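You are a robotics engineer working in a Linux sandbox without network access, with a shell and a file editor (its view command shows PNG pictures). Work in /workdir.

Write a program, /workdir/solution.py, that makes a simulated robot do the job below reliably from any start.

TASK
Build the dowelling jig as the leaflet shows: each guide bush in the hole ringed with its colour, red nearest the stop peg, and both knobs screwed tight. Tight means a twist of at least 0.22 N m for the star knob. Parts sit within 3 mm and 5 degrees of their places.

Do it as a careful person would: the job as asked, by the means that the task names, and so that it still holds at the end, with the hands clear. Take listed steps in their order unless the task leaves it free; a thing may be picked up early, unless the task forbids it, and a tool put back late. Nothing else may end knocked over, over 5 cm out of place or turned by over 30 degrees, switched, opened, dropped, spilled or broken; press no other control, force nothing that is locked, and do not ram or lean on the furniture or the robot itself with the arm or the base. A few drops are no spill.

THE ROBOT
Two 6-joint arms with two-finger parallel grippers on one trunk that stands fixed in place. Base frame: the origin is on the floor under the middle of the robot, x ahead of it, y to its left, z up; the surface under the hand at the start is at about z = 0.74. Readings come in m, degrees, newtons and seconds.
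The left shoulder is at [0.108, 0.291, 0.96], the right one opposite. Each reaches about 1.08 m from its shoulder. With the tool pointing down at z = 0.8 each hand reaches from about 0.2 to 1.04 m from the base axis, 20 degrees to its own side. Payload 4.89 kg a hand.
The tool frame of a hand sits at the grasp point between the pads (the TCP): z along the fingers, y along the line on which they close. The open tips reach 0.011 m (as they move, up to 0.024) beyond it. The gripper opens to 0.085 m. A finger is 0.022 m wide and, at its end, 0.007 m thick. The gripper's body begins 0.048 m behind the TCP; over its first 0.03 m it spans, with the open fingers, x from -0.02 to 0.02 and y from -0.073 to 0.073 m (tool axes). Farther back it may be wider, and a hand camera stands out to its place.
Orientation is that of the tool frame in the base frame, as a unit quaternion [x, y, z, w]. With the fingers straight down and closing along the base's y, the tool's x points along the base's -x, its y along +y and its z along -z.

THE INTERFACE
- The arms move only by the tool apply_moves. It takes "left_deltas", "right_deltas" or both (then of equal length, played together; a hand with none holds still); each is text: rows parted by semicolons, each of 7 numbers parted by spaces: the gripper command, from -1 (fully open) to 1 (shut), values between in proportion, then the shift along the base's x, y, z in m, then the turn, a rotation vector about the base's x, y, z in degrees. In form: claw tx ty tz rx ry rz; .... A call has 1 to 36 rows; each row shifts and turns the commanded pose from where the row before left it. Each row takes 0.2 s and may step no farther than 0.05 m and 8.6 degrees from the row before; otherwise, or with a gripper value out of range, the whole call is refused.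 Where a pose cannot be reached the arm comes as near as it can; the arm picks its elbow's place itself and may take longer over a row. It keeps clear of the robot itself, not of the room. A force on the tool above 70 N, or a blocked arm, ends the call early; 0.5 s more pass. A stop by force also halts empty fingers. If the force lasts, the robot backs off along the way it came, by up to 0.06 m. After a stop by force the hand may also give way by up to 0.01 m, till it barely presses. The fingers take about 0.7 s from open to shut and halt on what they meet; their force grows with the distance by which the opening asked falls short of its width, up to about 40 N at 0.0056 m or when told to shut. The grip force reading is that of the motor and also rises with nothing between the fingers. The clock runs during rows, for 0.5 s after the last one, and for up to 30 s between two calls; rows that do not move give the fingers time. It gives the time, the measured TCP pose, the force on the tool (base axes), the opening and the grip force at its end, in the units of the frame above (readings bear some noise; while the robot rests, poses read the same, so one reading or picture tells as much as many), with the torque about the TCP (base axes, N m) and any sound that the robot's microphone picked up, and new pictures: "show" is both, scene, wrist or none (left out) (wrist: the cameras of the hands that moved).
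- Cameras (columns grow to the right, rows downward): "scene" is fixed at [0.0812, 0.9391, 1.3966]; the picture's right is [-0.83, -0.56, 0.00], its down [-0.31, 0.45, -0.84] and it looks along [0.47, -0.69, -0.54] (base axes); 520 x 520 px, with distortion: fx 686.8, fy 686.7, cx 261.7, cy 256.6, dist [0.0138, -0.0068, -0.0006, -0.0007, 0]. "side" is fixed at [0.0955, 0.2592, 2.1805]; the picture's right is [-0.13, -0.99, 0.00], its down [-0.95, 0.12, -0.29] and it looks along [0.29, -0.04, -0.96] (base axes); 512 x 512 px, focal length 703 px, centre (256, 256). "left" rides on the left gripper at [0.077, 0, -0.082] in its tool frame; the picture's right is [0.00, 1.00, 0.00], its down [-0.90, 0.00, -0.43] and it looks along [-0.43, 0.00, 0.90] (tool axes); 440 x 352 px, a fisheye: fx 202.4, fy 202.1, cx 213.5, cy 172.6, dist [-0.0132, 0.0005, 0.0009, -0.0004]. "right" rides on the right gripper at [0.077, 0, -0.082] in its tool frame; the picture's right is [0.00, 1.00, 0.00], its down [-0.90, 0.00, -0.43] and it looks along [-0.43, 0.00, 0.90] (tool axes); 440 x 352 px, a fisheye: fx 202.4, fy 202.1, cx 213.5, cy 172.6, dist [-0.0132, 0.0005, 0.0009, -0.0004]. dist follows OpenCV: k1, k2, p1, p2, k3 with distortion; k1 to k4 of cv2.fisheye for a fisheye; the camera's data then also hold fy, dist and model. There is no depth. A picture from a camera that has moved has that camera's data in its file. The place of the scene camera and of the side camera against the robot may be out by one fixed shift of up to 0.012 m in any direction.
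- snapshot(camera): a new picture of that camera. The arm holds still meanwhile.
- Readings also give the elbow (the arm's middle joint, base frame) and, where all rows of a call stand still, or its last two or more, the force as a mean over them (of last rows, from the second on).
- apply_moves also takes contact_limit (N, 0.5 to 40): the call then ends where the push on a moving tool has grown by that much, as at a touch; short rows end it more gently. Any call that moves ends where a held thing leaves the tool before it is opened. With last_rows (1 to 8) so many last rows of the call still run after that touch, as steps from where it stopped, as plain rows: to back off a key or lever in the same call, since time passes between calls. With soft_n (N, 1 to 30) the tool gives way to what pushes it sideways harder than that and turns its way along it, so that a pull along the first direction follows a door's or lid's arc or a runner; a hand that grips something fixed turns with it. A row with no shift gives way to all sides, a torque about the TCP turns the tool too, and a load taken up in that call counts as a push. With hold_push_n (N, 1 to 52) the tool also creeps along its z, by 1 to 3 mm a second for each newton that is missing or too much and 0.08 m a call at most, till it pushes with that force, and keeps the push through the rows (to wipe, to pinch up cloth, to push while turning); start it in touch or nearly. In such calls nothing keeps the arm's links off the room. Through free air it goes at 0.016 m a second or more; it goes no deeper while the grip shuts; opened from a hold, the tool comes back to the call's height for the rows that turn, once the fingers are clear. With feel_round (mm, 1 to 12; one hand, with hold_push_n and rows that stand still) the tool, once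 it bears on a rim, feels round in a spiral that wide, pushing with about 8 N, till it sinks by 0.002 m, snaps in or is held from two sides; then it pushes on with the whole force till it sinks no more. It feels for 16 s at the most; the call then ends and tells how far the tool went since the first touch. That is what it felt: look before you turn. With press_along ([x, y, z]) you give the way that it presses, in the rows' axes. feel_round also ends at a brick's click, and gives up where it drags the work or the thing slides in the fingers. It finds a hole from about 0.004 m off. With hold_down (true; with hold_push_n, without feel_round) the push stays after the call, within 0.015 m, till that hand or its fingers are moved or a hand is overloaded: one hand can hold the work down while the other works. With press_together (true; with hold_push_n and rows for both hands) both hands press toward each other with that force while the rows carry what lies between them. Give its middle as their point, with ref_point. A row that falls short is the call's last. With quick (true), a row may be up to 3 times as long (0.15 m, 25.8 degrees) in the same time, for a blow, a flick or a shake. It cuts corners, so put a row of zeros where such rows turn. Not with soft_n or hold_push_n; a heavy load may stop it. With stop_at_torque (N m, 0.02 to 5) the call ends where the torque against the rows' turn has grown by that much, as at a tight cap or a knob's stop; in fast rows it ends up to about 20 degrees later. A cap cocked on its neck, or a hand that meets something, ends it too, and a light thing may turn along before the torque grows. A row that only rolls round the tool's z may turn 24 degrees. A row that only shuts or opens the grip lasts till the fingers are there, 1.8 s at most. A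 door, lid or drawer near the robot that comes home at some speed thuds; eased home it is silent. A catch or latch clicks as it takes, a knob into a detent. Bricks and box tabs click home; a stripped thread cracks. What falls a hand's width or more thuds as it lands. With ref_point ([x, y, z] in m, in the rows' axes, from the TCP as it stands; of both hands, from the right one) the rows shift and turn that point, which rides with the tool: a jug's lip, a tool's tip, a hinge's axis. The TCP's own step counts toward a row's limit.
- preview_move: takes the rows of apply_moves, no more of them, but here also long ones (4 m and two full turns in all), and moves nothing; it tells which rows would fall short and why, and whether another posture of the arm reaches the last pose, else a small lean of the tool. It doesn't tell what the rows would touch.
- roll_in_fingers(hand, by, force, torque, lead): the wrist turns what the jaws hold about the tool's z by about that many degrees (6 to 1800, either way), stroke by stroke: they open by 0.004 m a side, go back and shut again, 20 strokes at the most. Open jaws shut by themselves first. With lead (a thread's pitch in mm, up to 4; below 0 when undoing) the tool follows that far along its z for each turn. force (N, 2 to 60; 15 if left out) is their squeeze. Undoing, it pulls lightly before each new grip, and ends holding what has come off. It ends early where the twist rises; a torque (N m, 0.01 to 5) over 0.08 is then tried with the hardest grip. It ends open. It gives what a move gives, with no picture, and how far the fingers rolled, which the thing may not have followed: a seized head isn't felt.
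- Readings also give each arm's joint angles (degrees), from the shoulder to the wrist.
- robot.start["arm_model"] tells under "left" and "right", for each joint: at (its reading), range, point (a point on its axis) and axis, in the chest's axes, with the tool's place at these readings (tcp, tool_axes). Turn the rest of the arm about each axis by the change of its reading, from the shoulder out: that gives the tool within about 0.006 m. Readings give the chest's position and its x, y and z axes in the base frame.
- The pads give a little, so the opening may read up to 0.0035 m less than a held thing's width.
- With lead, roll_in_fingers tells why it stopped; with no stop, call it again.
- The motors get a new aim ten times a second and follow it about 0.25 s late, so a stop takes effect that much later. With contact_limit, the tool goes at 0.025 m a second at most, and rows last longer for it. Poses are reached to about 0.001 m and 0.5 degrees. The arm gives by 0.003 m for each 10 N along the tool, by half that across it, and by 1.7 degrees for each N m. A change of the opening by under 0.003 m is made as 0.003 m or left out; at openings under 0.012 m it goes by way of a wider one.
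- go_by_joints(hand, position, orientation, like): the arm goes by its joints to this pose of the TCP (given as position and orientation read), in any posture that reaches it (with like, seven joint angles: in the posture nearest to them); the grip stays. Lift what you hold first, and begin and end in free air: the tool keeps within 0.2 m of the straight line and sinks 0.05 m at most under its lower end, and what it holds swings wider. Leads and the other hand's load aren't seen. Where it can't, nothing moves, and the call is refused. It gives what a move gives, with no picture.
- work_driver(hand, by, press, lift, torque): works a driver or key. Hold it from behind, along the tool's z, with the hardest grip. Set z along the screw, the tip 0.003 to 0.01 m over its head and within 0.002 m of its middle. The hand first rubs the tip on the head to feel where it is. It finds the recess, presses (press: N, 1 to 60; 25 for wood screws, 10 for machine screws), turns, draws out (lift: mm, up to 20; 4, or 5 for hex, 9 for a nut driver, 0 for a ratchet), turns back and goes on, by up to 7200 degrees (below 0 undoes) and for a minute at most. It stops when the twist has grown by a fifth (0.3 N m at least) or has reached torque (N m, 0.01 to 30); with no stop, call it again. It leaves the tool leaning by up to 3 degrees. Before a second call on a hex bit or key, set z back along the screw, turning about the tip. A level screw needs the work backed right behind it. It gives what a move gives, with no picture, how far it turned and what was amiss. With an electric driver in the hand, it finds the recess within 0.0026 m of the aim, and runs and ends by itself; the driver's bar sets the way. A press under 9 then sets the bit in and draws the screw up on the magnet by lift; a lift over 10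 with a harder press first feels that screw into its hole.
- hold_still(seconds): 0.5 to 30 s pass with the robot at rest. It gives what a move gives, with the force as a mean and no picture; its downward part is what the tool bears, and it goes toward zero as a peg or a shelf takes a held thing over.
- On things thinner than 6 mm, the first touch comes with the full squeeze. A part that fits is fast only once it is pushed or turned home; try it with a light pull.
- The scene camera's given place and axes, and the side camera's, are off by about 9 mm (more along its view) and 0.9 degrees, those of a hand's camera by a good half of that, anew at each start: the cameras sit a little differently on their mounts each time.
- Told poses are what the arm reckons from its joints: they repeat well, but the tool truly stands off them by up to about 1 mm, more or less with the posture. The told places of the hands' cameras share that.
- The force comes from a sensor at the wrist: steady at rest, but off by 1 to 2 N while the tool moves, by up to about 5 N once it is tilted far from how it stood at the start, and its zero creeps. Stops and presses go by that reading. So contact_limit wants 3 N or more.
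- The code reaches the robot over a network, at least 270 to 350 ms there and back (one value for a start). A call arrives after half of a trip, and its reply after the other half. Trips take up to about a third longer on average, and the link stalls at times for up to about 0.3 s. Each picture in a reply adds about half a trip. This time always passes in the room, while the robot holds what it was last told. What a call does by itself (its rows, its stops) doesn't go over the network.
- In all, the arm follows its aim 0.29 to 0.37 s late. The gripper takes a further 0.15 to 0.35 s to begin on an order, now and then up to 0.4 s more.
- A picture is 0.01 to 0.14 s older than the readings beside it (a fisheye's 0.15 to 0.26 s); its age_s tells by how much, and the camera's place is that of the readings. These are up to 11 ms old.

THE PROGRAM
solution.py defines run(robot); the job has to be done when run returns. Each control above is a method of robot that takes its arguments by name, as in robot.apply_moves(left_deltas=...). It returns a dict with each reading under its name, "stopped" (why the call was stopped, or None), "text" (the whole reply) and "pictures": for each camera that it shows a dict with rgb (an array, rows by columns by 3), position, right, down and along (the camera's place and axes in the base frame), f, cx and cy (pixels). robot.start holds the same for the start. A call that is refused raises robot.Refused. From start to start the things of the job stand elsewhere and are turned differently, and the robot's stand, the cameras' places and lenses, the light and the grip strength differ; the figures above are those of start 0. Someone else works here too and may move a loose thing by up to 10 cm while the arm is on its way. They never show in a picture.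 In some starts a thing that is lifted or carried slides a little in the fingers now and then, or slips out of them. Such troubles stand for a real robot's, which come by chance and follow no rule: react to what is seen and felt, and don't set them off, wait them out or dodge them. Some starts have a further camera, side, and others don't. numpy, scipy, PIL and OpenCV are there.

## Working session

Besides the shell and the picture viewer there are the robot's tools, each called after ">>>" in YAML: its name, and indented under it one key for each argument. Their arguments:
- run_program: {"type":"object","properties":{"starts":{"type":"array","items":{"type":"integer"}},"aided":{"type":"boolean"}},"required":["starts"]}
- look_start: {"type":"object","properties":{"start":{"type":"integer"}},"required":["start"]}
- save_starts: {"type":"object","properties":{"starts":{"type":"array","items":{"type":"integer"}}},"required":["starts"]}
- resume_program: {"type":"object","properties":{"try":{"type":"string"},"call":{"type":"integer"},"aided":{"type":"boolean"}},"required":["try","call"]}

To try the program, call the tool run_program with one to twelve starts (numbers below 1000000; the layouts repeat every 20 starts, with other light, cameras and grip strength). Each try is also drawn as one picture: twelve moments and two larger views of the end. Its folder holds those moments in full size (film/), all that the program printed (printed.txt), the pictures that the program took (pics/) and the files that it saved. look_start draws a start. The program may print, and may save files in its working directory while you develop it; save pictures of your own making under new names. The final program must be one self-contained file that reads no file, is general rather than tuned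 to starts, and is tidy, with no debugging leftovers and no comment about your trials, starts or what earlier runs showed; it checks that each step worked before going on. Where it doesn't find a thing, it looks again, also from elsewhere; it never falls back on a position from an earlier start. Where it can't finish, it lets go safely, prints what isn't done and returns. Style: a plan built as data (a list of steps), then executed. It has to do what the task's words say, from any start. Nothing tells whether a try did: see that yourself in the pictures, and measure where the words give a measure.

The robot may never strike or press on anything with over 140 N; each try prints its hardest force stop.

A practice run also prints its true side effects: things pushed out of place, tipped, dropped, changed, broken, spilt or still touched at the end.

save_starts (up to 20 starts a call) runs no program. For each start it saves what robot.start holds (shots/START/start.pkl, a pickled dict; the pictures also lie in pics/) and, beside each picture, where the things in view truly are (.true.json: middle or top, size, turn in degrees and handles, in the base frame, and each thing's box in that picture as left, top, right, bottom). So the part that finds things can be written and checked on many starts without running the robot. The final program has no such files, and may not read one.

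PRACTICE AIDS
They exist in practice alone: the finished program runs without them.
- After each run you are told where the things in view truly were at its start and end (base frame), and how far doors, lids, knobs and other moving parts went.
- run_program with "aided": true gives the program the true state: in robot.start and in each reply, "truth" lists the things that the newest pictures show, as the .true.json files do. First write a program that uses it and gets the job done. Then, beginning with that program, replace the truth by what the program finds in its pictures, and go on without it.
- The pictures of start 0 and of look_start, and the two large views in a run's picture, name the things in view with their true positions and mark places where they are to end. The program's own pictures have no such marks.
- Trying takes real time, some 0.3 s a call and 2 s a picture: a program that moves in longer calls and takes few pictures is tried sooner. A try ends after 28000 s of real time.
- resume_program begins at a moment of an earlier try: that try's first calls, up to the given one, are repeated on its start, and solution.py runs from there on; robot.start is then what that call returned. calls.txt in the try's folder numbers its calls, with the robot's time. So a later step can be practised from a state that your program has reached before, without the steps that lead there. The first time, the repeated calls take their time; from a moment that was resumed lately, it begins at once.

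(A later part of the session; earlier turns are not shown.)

```bash
cd /workdir; ls; wc -l src/*.py; cat chaos.py; cat wrap.py
```

```text
build.sh
buildc.sh
chaos.py
dbg.py
dev.py
ds.py
ed.py
ex1.py
ex2.py
ex3.py
ex4.py
ex5.py
ex6.py
fake.py
lib_both.py
lib_cal.py
lib_cam.py
lib_motion.py
loads.py
mont.py
pics
runs
shots
solution.py
src
start0
stat.sh
t1.py
t10.py
t11.py
t12.py
t13.py
t14.py
t15.py
t16.py
t17.py
t18.py
t19.py
t2.py
t20.py
t21.py
t22.py
t3.py
t4.py
t4.sh
t5.py
t6.py
t7.py
t8.py
t9.py
tools_truth.py
v
wrap.py
  245 src/10_geometry.py
  225 src/20_views.py
  113 src/30_fitting.py
  202 src/40_finding.py
  162 src/50_arms.py
  211 src/60_bench.py
  320 src/70_steps.py
  101 src/80_plan.py
 1579 total

# ---- dev: drop practice
import random as _rnd
def _drop(bench, arm, rng, spin=True):
    k = arm.load.kind
    opts = []
    for spot in ground_grid((0.5, 0.66, -0.42, 0.43), 0.03, TABLE).reshape(-1, 3):
        gap = min(np.linalg.norm(t.cloud()[:, :2] - spot[:2], axis=1).min() for t in bench.things())
        opts.append((-gap + 0.03 * rng.random() + 9 * (arm.sign * spot[1] < -0.1), spot))
    x, y, _ = cheapest(opts)[1]
    bench.park(arm.other)
    tool = hand_pose(x, y, rng.uniform(0.83, 0.88), rng.uniform(-60, 60), rng.uniform(-40, 10) * (not k.long))
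    arm.go(*bench.route(arm, tool))
    part = arm.held; arm.load = None; arm.set_opening(0.07)
    return part
def _truth(name, near):
    for _, _, r in _L.log[::-1]:
        c = [t for t in r.get('truth', []) if name.split()[-1] in t['name'] and name.split()[0] in t['name']] if r['pictures'] else []
        if c:
            t = min(c, key=lambda t: np.linalg.norm(np.array(t['centre']) - near)); return np.array(t['centre']) / MM, t['tilt']
def _run(robot):
    bench = Bench(Rig(robot)); rng = _rnd.Random(int(robot.start['left_position'][0] * 1e4))
    bench.survey([step.kind for step in PLAN])
    for i in CHAOS:
        step = PLAN[i]; print(step.name.upper(), len(robot.log), bench.rig.reading['t'])
        try:
            if not bench.rig.holder:
                take_hold(bench, step); lift(bench.rig.holder)
            if lean_of(DOWN @ bench.rig.holder.load.pose) > TIPPED: hand_over(bench, bench.rig.holder)
            lost = _drop(bench, bench.rig.holder, rng)
            for attempt in range(3):
                try:
                    bench.find_again(lost); part = bench.loose[-1]
                    print('FOUND', step.kind.name, round(part.match, 2), part.middle / MM, round(lean_of(part.pose)), 'true', _truth(step.kind.name, part.middle))
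                    others = [t for t in bench.loose if t is not part and t.kind.name == part.kind.name]
                    for t in others: t.kind = replace(t.kind, name='x' + t.kind.name)
                    try: take_hold(bench, step)
                    finally:
                        for t in others: t.kind = step.kind
                    lift(bench.rig.holder)
                    if lean_of(DOWN @ bench.rig.holder.load.pose) > TIPPED: hand_over(bench, bench.rig.holder)
                    arm = bench.rig.holder
                    sight_load(arm, bench.look_from(arm, hand_pose(0.5, arm.sign * 0.2, 0.94)))
                    c, tilt = _truth(step.kind.name, arm.pose[:3, 3])
                    print('HELD', step.kind.name, 'err', carry(invert(arm.pose), c * MM) / MM - carry(arm.load.pose, step.kind.deck / 2 * Z) / MM, 'tilt', tilt)
                    break
                except Lost as e: print(f'Trouble: {e}.'); lost = e.thing
                except Misheld as e: print(f'Trouble: {e}.'); lost = put_away(bench, bench.rig.holder)
            if bench.rig.holder and (CHAOS + [None])[CHAOS.index(i) + 1] != i:
                bench.find_again(put_away(bench, bench.rig.holder)); part = bench.loose[-1]
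                print('PUT', step.kind.name, round(lean_of(part.pose)), 'true', _truth(step.kind.name, part.middle))
        except Trouble as e:
            print(f'Trouble: (outer) {e}.')
            if bench.rig.holder: put_away(bench, bench.rig.holder)
    print('done')


# ---- dev wrapper
import pickle as _pickle, traceback as _tb
np.set_printoptions(precision=2, suppress=True, linewidth=170)
class _Logged:
    def __init__(s, robot):
        s._r, s.start, s.Refused, s.log = robot, robot.start, robot.Refused, [('start', {}, s._slim(robot.start))]
        s.truth = robot.start.get('truth')
    def _slim(s, r):
        r = dict(r)
        r['pictures'] = {k: dict(p, rgb=cv2.imencode('.png', p['rgb'])[1]) for k, p in (r.get('pictures') or {}).items() if k in ('left', 'right')}
        return r
    def __getattr__(s, name):
        def f(**kw):
            r = getattr(s._r, name)(**kw)
            s.log.append((name, kw, s._slim(r)))
            return r
        return f
import builtins as _b
_lines = []
def print(*a):
    _lines.append(' '.join(str(x) for x in a))
    if type(_L._r).__name__ == 'Replay': _b.print(_lines[-1])
_run = run
def run(robot):
    global _L
    _L = _Logged(robot)
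    try: _run(_L)
    except Exception: print(_tb.format_exc())
    finally:
        if type(robot).__name__ == 'Replay': return
        open('out.txt', 'w').write('\n'.join(_lines) + '\n'); _b.print(' | '.join([l for l in _lines[:-1] if l.startswith(('Trouble','Stopped','The hands'))]+[_lines[-1][-300:]]))
        _pickle.dump(_L.log, open('log.pkl', 'wb'))
```

```bash
cd /workdir; cat src/10_geometry.py src/20_views.py src/30_fitting.py
```

```text
"""Builds the dowelling jig with two arms, guided by their hand cameras and by touch."""
from dataclasses import dataclass, field, replace
from functools import partial

import cv2
import numpy as np
from scipy.spatial.transform import Rotation

MM = 0.001
DEG = np.pi / 180
TABLE = 0.74
X, Y, Z = np.eye(3)


# ---------------------------------------------------------------- poses (4 x 4 matrices)

def make_pose(position=(0, 0, 0), axes=np.eye(3)):
    pose = np.eye(4)
    pose[:3, :3], pose[:3, 3] = axes, position
    return pose


def shift(x=0.0, y=0.0, z=0.0):
    return make_pose((x, y, z))


def turn(axis, degrees):
    return make_pose(axes=Rotation.from_rotvec(np.asarray(axis) * degrees * DEG).as_matrix())


def flat_pose(x, y, z, yaw):
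    return shift(x, y, z) @ turn(Z, yaw)


def at_height(pose, z):
    return shift(z=z - pose[2, 3]) @ pose


def invert(pose):
    return np.linalg.inv(pose)


def carry(pose, points):
    return np.asarray(points) @ pose[:3, :3].T + pose[:3, 3]


def yaw_of(pose):
    return np.arctan2(pose[1, 0], pose[0, 0]) / DEG


def lean_of(pose):
    return np.arccos(np.clip(pose[2, 2], -1, 1)) / DEG


def turn_between(a, b):
    """The rotation vector, in degrees, that takes pose a to pose b."""
    return Rotation.from_matrix(b[:3, :3] @ a[:3, :3].T).as_rotvec(degrees=True)


def distance(a, b):
    return float(np.linalg.norm(a[:3, 3] - b[:3, 3]))


def wrap(degrees, period=360):
    return (degrees + period / 2) % period - period / 2


def unit(vectors):
    return vectors / (np.linalg.norm(vectors, axis=-1, keepdims=True) + 1e-12)


def ramp(values, zero_at, one_at):
    return np.clip((values - zero_at) / (one_at - zero_at), 0, 1)


# ---------------------------------------------------------------- shapes (sizes given in mm)

def circle(diameter, x=0, y=0, lobe=0):
    """A circle, or with lobe a six-lobed star, as points in metres."""
    angles = np.linspace(0, 2 * np.pi, 48 if lobe else 28, endpoint=False)
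    radii = diameter / 2 + lobe * (np.cos(6 * angles) - 1)
    return np.c_[x + radii * np.cos(angles), y + radii * np.sin(angles)] * MM


def rectangle(x0, x1, y0, y1, spacing=4):
    corners = np.array([(x0, y0), (x1, y0), (x1, y1), (x0, y1), (x0, y0)], float)
    sides = [np.linspace(a, b, max(int(np.linalg.norm(b - a) / spacing), 8), endpoint=False)
             for a, b in zip(corners, corners[1:])]
    return np.concatenate(sides) * MM


class Outline:
    """A closed line at one height, with what shows there: a paint's border, a bore or a pale line."""

    def __init__(self, corners, z, signal):
        following = np.roll(corners, -1, axis=0)
        self.corners, self.z, self.signal = corners, z * MM, signal
        self.points = (corners + following) / 2
        self.along = unit(following - corners)
        self.outward = self.along[:, ::-1] * (1, -1)

    def samples(self, chosen, z, rise):
        count = int(chosen.sum())
        return (np.c_[self.points[chosen], np.full(count, z)], np.c_[self.along[chosen], np.zeros(count)],
                np.c_[self.outward[chosen], np.full(count, rise)])

    def seen_from(self, eye):
        """Points, tangents and outward directions of what an eye sees of it."""
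        facing = eye[2] > self.z if self.z else eye[2] < 0
        return self.samples(np.full(len(self.points), facing), self.z, 0.0)


class Prism(Outline):
    """An outline drawn up from z0 to z1."""

    def __init__(self, corners, z0, z1, signal=None):
        super().__init__(corners, z1, signal)
        self.bottom = z0 * MM
        hull = cv2.convexHull(np.round(corners / MM, 2).astype(np.float32))[:, 0] * MM
        normals = unit(np.roll(hull, -1, axis=0) - hull)[:, ::-1] * (1, -1)
        self.normals = np.r_[np.c_[normals, np.zeros(len(hull))], [Z, -Z]]
        self.offsets = np.r_[(normals * hull).sum(1), self.z, -self.bottom]

    def seen_from(self, eye):
        facing = ((eye[:2] - self.points) * self.outward).sum(1) > 0
        pieces = [self.samples(facing != (eye[2] > self.z), self.z, 1.0),
                  self.samples(facing != (eye[2] < self.bottom), self.bottom, -1.0)]
        heights = np.arange(self.bottom + MM, self.z, 2.5 * MM)
        for i in np.flatnonzero(facing != np.roll(facing, 1)):
            outward = np.r_[self.outward[i] + self.outward[i - 1], 0]
            pieces.append((np.c_[np.tile(self.corners[i], (len(heights), 1)), heights],
                           np.tile(Z, (len(heights), 1)), np.tile(outward, (len(heights), 1))))
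        return tuple(np.concatenate(column) for column in zip(*pieces))

    def crossed(self, eye, points, margin, beyond=1.0):
        """Whether the sight lines from the eye to the points pass through the prism."""
        room = self.offsets + margin - self.normals @ eye
        rate = (points - eye) @ self.normals.T
        with np.errstate(divide='ignore', invalid='ignore'):
            reach = room / rate
        enter = np.where(rate < 0, reach, 0).max(1)
        leave = np.where(rate >= 0, reach, np.inf).min(1)
        return enter < np.minimum(leave, beyond)

    def cloud(self):
        """Points over its two ends."""
        middle = self.corners.mean(0)
        rings = max(int(np.abs(self.corners - middle).max(0).min() / (5 * MM)), 1)
        flat = np.concatenate([middle + (self.corners - middle) * k / rings for k in range(1, rings + 1)])
        return np.concatenate([np.c_[flat, np.full(len(flat), z)] for z in (self.bottom, self.z)])


@dataclass(eq=False)
class Kind:
    """A kind of part. Its frame has the origin in the middle of its lowest end, with z up.

    width, grip_z: what the fingers span, and the height of their tips. period: the turn after which it looks the same.
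    tilts: how it may lie. perch: how high it is laid out. least_match: how clearly it must show to count as seen.
    parts: things that ride on it, in its frame.
    """
    name: str
    paint: str
    solids: list
    marks: list = field(default_factory=list)
    width: float = 0.0
    grip_z: float = 0.0
    period: float = 0.0
    tilts: tuple = (0,)
    perch: float = 0.0
    least_match: float = 0.4
    parts: tuple = ()

    @property
    def deck(self):
        return max(outline.z for outline in self.solids[:1] + self.marks)

    @property
    def long(self):
        return self.solids[0].corners.max() > 0.1

    @property
    def middle(self):
        return (self.solids[0].bottom + self.solids[0].z) / 2 * Z


BASE_TOP, STUD_TOP, STUD_X, STUD_Y = 24, 93, 105, 20
FENCE_X, FENCE_Y, PEG_X, PEG_Y = 70, 50, -72, 16
SHANK, SPACER_HEIGHT, BAR_HEIGHT, WASHER_HEIGHT = 14, 34, 18, 3
RINGS = {'red': (-45, 12), 'yellow': (0, 15), 'blue': (45, 18)}


def bush(colour, bore):
    shank = RINGS[colour][1]
    return Kind(colour + ' bush', colour,
                [Prism(circle(shank + 6.4), SHANK + 0.3, 25.7, colour), Prism(circle(shank), 0, SHANK)],
                [Outline(circle(bore - 0.7), z, 'bore') for z in (0, 26)],
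                width=(shank + 7) * MM, grip_z=16 * MM, tilts=(0, 90, 180))


BASE = Kind('base', 'slate',
            [Prism(rectangle(-134, 134, -69, 69), 0, BASE_TOP - 1)]
            + [Prism(circle(8, x, STUD_Y), BASE_TOP, STUD_TOP) for x in (-STUD_X, STUD_X)],
            [Outline(rectangle(-134.6, 134.6, -69.6, 69.6), BASE_TOP, 'line'),
             Outline(circle(14, PEG_X, PEG_Y), BASE_TOP, 'line')]
            + [Outline(circle(10, x, FENCE_Y), BASE_TOP, 'line') for x in (-FENCE_X, FENCE_X)],
            period=360, least_match=0.28)
PEG = Kind('stop peg', 'pale', [Prism(circle(20), SHANK + 0.5, 35.5, 'wood'), Prism(circle(12), 0.5, SHANK, 'wood')],
           width=20 * MM, grip_z=19 * MM, tilts=(0, 90, 180), least_match=0.53)
FENCE = Kind('fence', 'brown',
             [Prism(rectangle(-125, 125, -11, 11), SHANK, 38, 'brown')]
             + [Prism(circle(8, x), 0.5, SHANK, 'pale') for x in (-FENCE_X, FENCE_X)],
             width=22 * MM, grip_z=20 * MM, period=180, tilts=(0, 90, 180))
SPACER = Kind('spacer', 'brown', [Prism(circle(30), 0.5, SPACER_HEIGHT - 1, 'brown')],
              [Outline(circle(9), z, 'bore') for z in (0, SPACER_HEIGHT)], width=30 * MM, grip_z=22 * MM, tilts=(0, 90))
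BAR = Kind('guide bar', 'pale', [Prism(rectangle(-123, 123, -19, 19), 0, BAR_HEIGHT, 'pale')],
           [Outline(circle(hole, x), BAR_HEIGHT, 'bore') for x, hole in [(-STUD_X, 9), (STUD_X, 9), *RINGS.values()]]
           + [Outline(circle(hole + 15.6, x), BAR_HEIGHT, colour) for colour, (x, hole) in RINGS.items()],
           width=38 * MM, grip_z=3.5 * MM, period=360)
RED, YELLOW, BLUE = bush('red', 6), bush('yellow', 8), bush('blue', 10)
WASHER = Kind('washer', 'steel', [Prism(circle(25.4), 0, WASHER_HEIGHT, 'steel')],
              [Outline(circle(9.3), WASHER_HEIGHT, 'bore')], width=26 * MM, grip_z=-5 * MM, perch=22 * MM)
FLAT_WASHER = replace(WASHER, grip_z=0.5 * MM, perch=0.0)
KNOB = Kind('star knob', 'black', [Prism(circle(40.5, lobe=1.7), 8, 21.5, 'black'), Prism(circle(20), 0, 8, 'black')],
            [Outline(circle(size), z, signal) for size, signal in ((12, 'brass'), (8, 'bore')) for z in (0, 22)],
            width=36 * MM, grip_z=3.5 * MM, period=60, tilts=(0, 46, 90, 180))
LEAFLET = Kind('leaflet', 'paper', [Prism(rectangle(-210, 210, 0, 297, spacing=10), -2, 0, 'paper')], period=360)
LEAFLET_SLOPE, RACK_HEIGHT = 62, 18
WALL_BEHIND_LEAFLET = 0.23


def tip_reach(opening):
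    """How far the finger tips stand beyond the TCP at an opening."""
    return float(np.interp(opening, (0, 0.017, 0.03, 0.043, 0.064, 0.085), (23.9, 24.2, 23.6, 22.3, 17.7, 10.7))) * MM


def hand_boxes(opening):
    """Boxes (low corner, high corner) round the fingers, their links, the palm, camera and wrist, in the tool frame."""
    gap, tip = opening / 2 / MM, tip_reach(opening) / MM
    knuckle = 63 + gap / 4
    boxes = [((-11, gap, tip - 12), (11, gap + 8, tip)), ((-11, gap, tip - 38), (11, gap + 12, tip - 12)),
             ((-20, min(gap, 12), -48), (20, gap + 28, tip - 38))]
    boxes += [((x0, -y1, z0), (x1, -y0, z1)) for (x0, y0, z0), (x1, y1, z1) in boxes]
    boxes += [((-20, -knuckle, -78), (20, knuckle, -44)), ((-40, -knuckle, -100), (40, knuckle, -66)),
              ((-70, -50, -300), (50, 50, -85)), ((40, -28, -135), (110, 28, -66))]
    return np.array(boxes, float) * MM


# ---------------------------------------------------------------- pictures

def sample(image, pixels):
    flat = np.asarray(pixels, np.float32).reshape(-1, 2)
    padded = np.resize(flat, (-(-len(flat) // 256) * 256, 2)).reshape(-1, 256, 2)
    values = cv2.remap(image, padded, None, cv2.INTER_LINEAR, borderMode=cv2.BORDER_CONSTANT)
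    return values.reshape(-1, *image.shape[2:])[:len(flat)].reshape(pixels.shape[:-1] + image.shape[2:])


def blur(image, sigma):
    return cv2.GaussianBlur(image, (0, 0), sigma)


def disc(radius):
    return cv2.getStructuringElement(cv2.MORPH_ELLIPSE, (2 * radius + 1,) * 2)


def wood(warm, green):
    return ramp(warm, 0.2, 0.36) * ramp(green, -0.2, -0.12) * ramp(green, 0.26, 0.17)


# How much a colour looks like each paint, from its log ratios against the table's colour:
# warm is red over blue, green is green over the other two, light is the brightness.
PAINTS = {
    'table': lambda warm, green, light: ramp(warm, 0.2, 0.08) * ramp(warm, -0.4, -0.3) * ramp(light, -0.7, -0.5),
    'red': lambda warm, green, light: ramp(green, -0.08, -0.2) * ramp(warm, 0.25, 0.5),
    'yellow': lambda warm, green, light: ramp(green, 0.13, 0.25) * ramp(warm, 0.3, 0.6),
    'blue': lambda warm, green, light: ramp(warm, -0.17, -0.36),
    'wood': lambda warm, green, light: wood(warm - 0.08 + 0.2 * np.maximum(light, 0), green),
    'pale': lambda warm, green, light: wood(warm + 0.2 * np.maximum(light, 0), green) * ramp(light + 7 * green, 0.0, 0.3),
    'brown': lambda warm, green, light: wood(warm - 0.08, green) * ramp(light + 7 * green, 0.45, 0.15),
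    'steel': lambda warm, green, light: ramp(warm + 2 * green, 0.55, 0.15) * ramp(warm, -0.15, 0),
    'black': lambda warm, green, light: ramp(light, -0.1, -0.45) * ramp(warm, -0.02, 0.08) * ramp(warm, 0.45, 0.3),
    'brass': lambda warm, green, light: ramp(warm, 0.3, 0.6) * ramp(green, 0.04, 0.12),
    'slate': lambda warm, green, light: ramp(warm - 0.3 * light, 0.02, 0.16) * ramp(light, 0.35, 0.15) * ramp(warm, 0.45, 0.33),
    'paper': lambda warm, green, light: ramp(light, 0.15, 0.35) * ramp(warm, 0.05, 0.15),
}


def colour_features(logs):
    return logs[..., 0] - logs[..., 2], logs[..., 1] - (logs[..., 0] + logs[..., 2]) / 2, logs.mean(-1)


class Picture:
    """Log colours against the table's (logs), and what is worked out from them."""

    def __init__(self):
        self.cache = {}

    def remember(self, name, make):
        if name not in self.cache:
            self.cache[name] = np.ascontiguousarray(make(), np.float32)
        return self.cache[name]

    def signal(self, name):
        """A picture that is high inside a paint or bore, or on a thin pale line."""
        def make():
            warm, green, light = colour_features(self.logs)
            if name == 'bore':
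                return ramp(blur(light, 5) - light, -0.3, 0.5)
            if name == 'line':
                return ramp(light - cv2.morphologyEx(light, cv2.MORPH_OPEN, np.ones((5, 5))), 0.04, 0.3)
            return PAINTS[name](warm, green, light)
        return self.remember(name, make)

    def border_match(self, name, inner, middle, outer):
        """How well the pixels on and beside a supposed edge show that edge, from 0 to 1."""
        image = self.signal(name)
        if name == 'line':
            return sample(image, middle)
        inside = sample(image, inner)
        if name not in ('steel', 'pale', 'wood'):
            return np.clip(inside - sample(image, outer), 0, 1)
        warm, green, light = colour_features(sample(self.logs, inner) - sample(self.logs, outer))
        contrast = np.abs(warm + 2 * green) + 0.4 * np.abs(light)
        if name == 'steel':
            return ramp(inside, 0.1, 0.4) * ramp(contrast, 0.05, 0.2)
        return np.maximum(inside - sample(image, outer), 0.8 * inside * ramp(contrast, 0.05, 0.2))


class View(Picture):
    """A picture of a hand's fisheye camera, with the camera's and the tool's poses, and the table's corners if known."""

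    def __init__(self, picture, tool, opening, mount, table):
        self.rgb = picture['rgb'].astype(np.float32)
        self.focal = np.array([picture['f'], picture.get('fy', picture['f'])])
        self.centre = np.array([picture['cx'], picture['cy']])
        self.lens = np.r_[picture['dist'][:4][::-1], 1]
        axes = np.array([picture['right'], picture['down'], picture['along']]).T
        self.told = make_pose(picture['position'], Rotation.from_matrix(axes).as_matrix())
        self.tool, self.opening, self.held = tool, opening, []
        self.remount(mount)
        self.refer_to(table)

    def refer_to(self, table):
        self.table, self.cache = table, {}

    def remount(self, mount):
        """Corrects the told pose of the camera by a shift and a rotation vector in its own axes."""
        camera = self.told @ make_pose(mount[:3], Rotation.from_rotvec(mount[3:]).as_matrix())
        self.eye, self.axes = camera[:3, 3], camera[:3, :3]

    def project(self, points):
        local = (points - self.eye) @ self.axes
        radius = np.hypot(local[..., 0], local[..., 1]) + 1e-12
        angle = np.arctan2(radius, local[..., 2])
        return local[..., :2] * (angle * np.polyval(self.lens, angle ** 2) / radius)[..., None] * self.focal + self.centre

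    def pixel_size(self, points):
        return np.linalg.norm(points - self.eye, axis=-1) / self.focal[0]

    def in_frame(self, pixels):
        height, width = self.rgb.shape[:2]
        inside = (pixels[..., 1] > 4) & (pixels[..., 1] < height - 5)
        return inside & (np.linalg.norm(pixels - self.centre, axis=-1) < 0.47 * width)

    def behind_hand(self, points, margin):
        local = invert(self.tool)
        eye, rays = carry(local, self.eye), carry(local, points) - carry(local, self.eye)
        hidden = np.zeros(len(points), bool)
        for low, high in hand_boxes(self.opening)[:-2]:
            with np.errstate(divide='ignore', invalid='ignore'):
                near, far = (low - margin - eye) / rays, (high + margin - eye) / rays
            hidden |= np.minimum(near, far).max(1).clip(0) < np.maximum(near, far).min(1).clip(None, 1)
        return hidden

    def pixels_where(self, test):
        """The pixels whose sight lines pass a test."""
        height, width = self.rgb.shape[:2]
        pixels = np.stack(np.meshgrid(np.arange(1.5, width, 4), np.arange(1.5, height, 4)), -1)
        flat = (pixels - self.centre) / self.focal
        angle = np.linalg.norm(flat, axis=-1, keepdims=True)
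        rays = np.concatenate([unit(flat) * np.sin(angle), np.cos(angle)], -1) @ self.axes.T
        passed = self.in_frame(pixels) & test(rays.reshape(-1, 3)).reshape(rays.shape[:2])
        return cv2.resize(passed.astype(np.float32), (width, height)) > 0.99

    @property
    def clear(self):
        """1 where the picture shows the room, 0 where it shows the hand or nothing."""
        return self.remember('clear', lambda: self.pixels_where(lambda rays: ~self.behind_hand(self.eye + rays, 6 * MM)))

    @property
    def logs(self):
        """Log colours against the table's, which is the bluest large area in view."""
        def make():
            logs, area = np.log(blur(self.rgb, 0.6) + 4), self.clear > 0
            if self.table is not None:
                top = Prism(self.table, TABLE / MM - 1, TABLE / MM)
                over_table = area & self.pixels_where(lambda rays: top.crossed(self.eye, self.eye + rays, 0))
                area = over_table if over_table.mean() > 0.03 else area
            seen = logs[area][::7]
            warm = colour_features(seen)[0]
            table = seen[(warm > np.percentile(warm, 4)) & (warm < np.percentile(warm, 12) + 0.22)]
            return logs - np.median(table, axis=0)
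        return self.remember('logs', make)

    def edge_offsets(self, name, points, steps, reach):
        """How many pixels along steps each point's edge truly lies, and how clear that edge is."""
        offsets = np.arange(-reach - 2, reach + 2.01, 0.5)
        pixels = self.project(points[:, None] + offsets[:, None] * steps[:, None])
        colours = sample(self.rgb, pixels)
        if name == 'line':
            light = colours.mean(-1)
            sharpness = light[:, 3:-3] - (light[:, :-6] + light[:, 6:]) / 2
        else:
            sharpness = np.linalg.norm(colours[:, 4:-2] - colours[:, 2:-4], axis=-1)
        match = self.border_match(name, pixels[:, :-6], pixels[:, 3:-3], pixels[:, 6:])
        offsets, rows = offsets[3:-3], np.arange(len(points))
        merit = np.sqrt(sharpness.clip(0)) * (match + 0.1) * np.exp(-0.5 * (offsets / reach) ** 2)
        best = merit[:, 1:-1].argmax(1) + 1
        for _ in range(2):
            best = (best + np.stack([sharpness[rows, best + k] for k in (-1, 0, 1)]).argmax(0) - 1).clip(1, len(offsets) - 2)
        before, peak, after = (sharpness[rows, best + k] for k in (-1, 0, 1))
        fine = np.clip((after - before) / (2 * np.maximum(2 * peak - before - after, 1e-3)), -1, 1)
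        return offsets[best] + 0.5 * fine, (match[rows, best] + 0.1) * ramp(peak, 2, 12)


def ground_grid(bounds, step, z):
    x0, x1, y0, y1 = bounds
    xs, ys = np.meshgrid(np.arange(x0, x1, step), np.arange(y0, y1, step), indexing='ij')
    return np.stack([xs, ys, np.full_like(xs, z)], -1)


def table_pattern(view, grid, step):
    """The table's mottle as seen from above, and where it shows."""
    warm, _, light = colour_features(view.logs)
    bare = view.clear * (np.abs(warm) < 0.3) * (np.abs(light) < 0.5)
    pixels = view.project(grid)
    steep = np.linalg.norm(grid[..., :2] - view.eye[:2], axis=-1) < 1.3 * (view.eye[2] - TABLE)
    mask = ((sample(cv2.erode(bare, np.ones((7, 7))), pixels) > 0.99) & steep).astype(np.float32)
    pattern = sample(blur(warm, step / (3 * MM)), pixels) * mask
    fine, coarse = (blur(pattern, sigma) / (blur(mask, sigma) + 1e-4) for sigma in (1, 5))
    return fine - coarse, cv2.erode(mask, np.ones((5, 5)))


def calibrate(views):
    """The correction of a camera's mount that lines up the table's pattern in all views, and the misfit left."""
    eyes = np.array([view.eye[:2] for view in views])
    (x0, y0), (x1, y1) = eyes.min(0) - (0.15, 0.2), eyes.max(0) + (0.25, 0.2)
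    mount = np.zeros(6)
    for step in np.repeat((6 * MM, 3 * MM, 1.5 * MM), (6, 4, 3)):
        for view in views:
            view.remount(mount)
        grid = ground_grid((x0, x1, y0, y1), step, TABLE)
        patterns, masks = map(np.array, zip(*(table_pattern(view, grid, step) for view in views)))
        shared = masks.sum(0) >= 2
        slopes = np.stack(np.gradient(patterns, step, axis=(1, 2)), -1)[:, shared]
        patterns, masks = patterns[:, shared], masks[:, shared]
        mean = (patterns * masks).sum(0) / masks.sum(0)
        slope = (slopes * masks[..., None]).sum(0) / masks.sum(0)[:, None]
        effects = []
        for view in views:
            rays = grid[shared] - view.eye
            normals = np.c_[slope, -(slope * rays[:, :2]).sum(1) / rays[:, 2]]
            effects.append(np.c_[normals @ view.axes, np.cross(rays, normals) @ view.axes])
        spread = 1.48 * np.median(np.abs(patterns - mean)[masks > 0])
        weights = masks / (1 + ((patterns - mean) / (2 * spread)) ** 2)
        shares = weights / weights.sum(0)
        effects = (effects - (effects * shares[..., None]).sum(0)).reshape(-1, 6)
        misfits = (patterns - (patterns * shares).sum(0)).ravel()
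        weighted = effects.T * weights.ravel()
        mount += np.linalg.solve(weighted @ effects, weighted @ misfits)
    return mount, spread / mean.std()


# ---------------------------------------------------------------- fitting shapes to pictures

@dataclass(eq=False)
class Thing:
    """A part at a pose, and how well the pictures bear that out."""
    kind: Kind
    pose: np.ndarray
    match: float = 0.0

    @property
    def middle(self):
        return carry(self.pose, self.kind.middle)

    def contains(self, points, margin):
        """Whether any of the points lies in it, or within the margin."""
        local = carry(invert(self.pose), points)
        return any((local @ solid.normals.T < solid.offsets + margin).all(-1).any() for solid in self.kind.solids)

    def clashes(self, others):
        return any(other.contains(self.middle, min(4 * MM, self.kind.deck / 3)) for other in others)

    def cloud(self):
        return carry(self.pose, np.concatenate([solid.cloud() for solid in self.kind.solids]))


def own_edges(kind, pose, view, blockers):
    """For each outline of a part: the points that a view shows, and one pixel's step outward at each."""
    eye = carry(invert(pose), view.eye)
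    outlines = [outline for outline in kind.solids + kind.marks if outline.signal]
    found = []
    for index, outline in enumerate(outlines):
        points, tangents, outward = outline.seen_from(eye)
        keep = np.ones(len(points), bool)
        for solid in kind.solids:
            if solid is not outline and outline in kind.solids:
                keep &= ~solid.crossed(eye, points, 0.5 * MM, np.inf if solid.signal == outline.signal else 0.99)
            elif solid.z > outline.z + MM > MM:
                keep &= ~solid.crossed(eye, points, 1.5 * MM)
        normals = unit(np.cross(points - eye, tangents))
        normals *= np.sign((normals * outward).sum(1))[:, None]
        found.append((np.full(keep.sum(), index), points[keep], normals[keep]))
    owners, points, normals = (np.concatenate(column) for column in zip(*found))
    points, normals = carry(pose, points), normals @ pose[:3, :3].T
    keep = view.in_frame(view.project(points)) & ~view.behind_hand(points, 1.5 * MM)
    for other in blockers:
        local = invert(other.pose)
        for solid in other.kind.solids:
            keep &= ~solid.crossed(carry(local, view.eye), carry(local, points), MM, 0.97)
    steps = normals * view.pixel_size(points)[:, None]
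    return [(outlines[index], points[keep & (owners == index)], steps[keep & (owners == index)])
            for index in np.unique(owners[keep])]


def visible_edges(kind, pose, view, blockers):
    members = [Thing(kind, pose)] + [Thing(part.kind, pose @ part.pose) for part in kind.parts]
    others = members + blockers + view.held
    return [edge for member in members
            for edge in own_edges(member.kind, member.pose, view, [other for other in others if other is not member])]


def edge_match(kind, pose, views, blockers, shifts, width=1.5):
    """How well the views show the part's edges at this pose, moved by each of the shifts."""
    total, count = np.zeros(len(shifts)), 0
    for view in views:
        for outline, points, steps in visible_edges(kind, pose, view, blockers):
            pixels = view.project(points)
            across = view.project(points + width * steps) - pixels
            rates = np.stack([view.project(points + MM * axis) - pixels for axis in (X, Y, Z)]) / MM
            moved = pixels + np.tensordot(shifts, rates, 1)
            weight = min(1, 60 / len(outline.points))
            total += weight * view.border_match(outline.signal, moved - across, moved, moved + across).sum(1)
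            count += weight * len(points)
    return total / max(count, 20 * len(views), 1)


def slide_search(kind, poses, views, blockers, radius, directions=(X, Y)):
    """Each pose slid, within the radius, to where it matches best; the best first."""
    step = max(0.8 * MM, radius / 14)
    line = np.arange(-radius, radius + step / 2, step)
    shifts = np.stack(np.meshgrid(*[line] * len(directions)), -1).reshape(-1, len(directions)) @ np.array(directions)
    fits = []
    for pose in poses:
        matches = edge_match(kind, pose, views, blockers, shifts, width=2.0)
        fits.append(Thing(kind, shift(*shifts[matches.argmax()]) @ pose, float(matches.max())))
    return sorted(fits, key=lambda fit: -fit.match)


def refine(kind, start, views, blockers, freedom, axes=np.eye(3), reaches=(4, 3, 2, 1.5, 1.5)):
    """Pulls a pose onto the edges. freedom: how far (mm, degrees) it is expected to shift along and turn about axes."""
    stiffness = np.diag(1 / (np.asarray(freedom) * np.repeat((MM, DEG), 3)) ** 2)
    pose, moved = start, np.zeros(6)
    for reach in reaches:
        pivot = carry(pose, kind.middle)
        found = []
        for view in views:
            for outline, points, steps in visible_edges(kind, pose, view, blockers):
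                rates = steps / (steps ** 2).sum(1, keepdims=True)
                found.append((np.c_[rates @ axes, np.cross(points - pivot, rates) @ axes],
                              *view.edge_offsets(outline.signal, points, steps, reach)))
        if not found:
            return Thing(kind, pose)
        effects, offsets, clarity = (np.concatenate(column) for column in zip(*found))
        change = np.zeros(6)
        for scale in (0.6 * reach, 0.4 * reach, 0.3 * reach, 0.3 * reach):
            weighted = effects.T * clarity / (1 + ((offsets - effects @ change) / scale) ** 2) ** 2
            change = np.linalg.solve(weighted @ effects + stiffness, weighted @ offsets - stiffness @ moved)
        moved += change
        spin = make_pose(axes=Rotation.from_rotvec(axes @ change[3:]).as_matrix())
        pose = shift(*(pivot + axes @ change[:3])) @ spin @ shift(*-pivot) @ pose
    match = edge_match(kind, pose, views, blockers, np.zeros((1, 3)))[0]
    return Thing(kind, pose, float(match))
```

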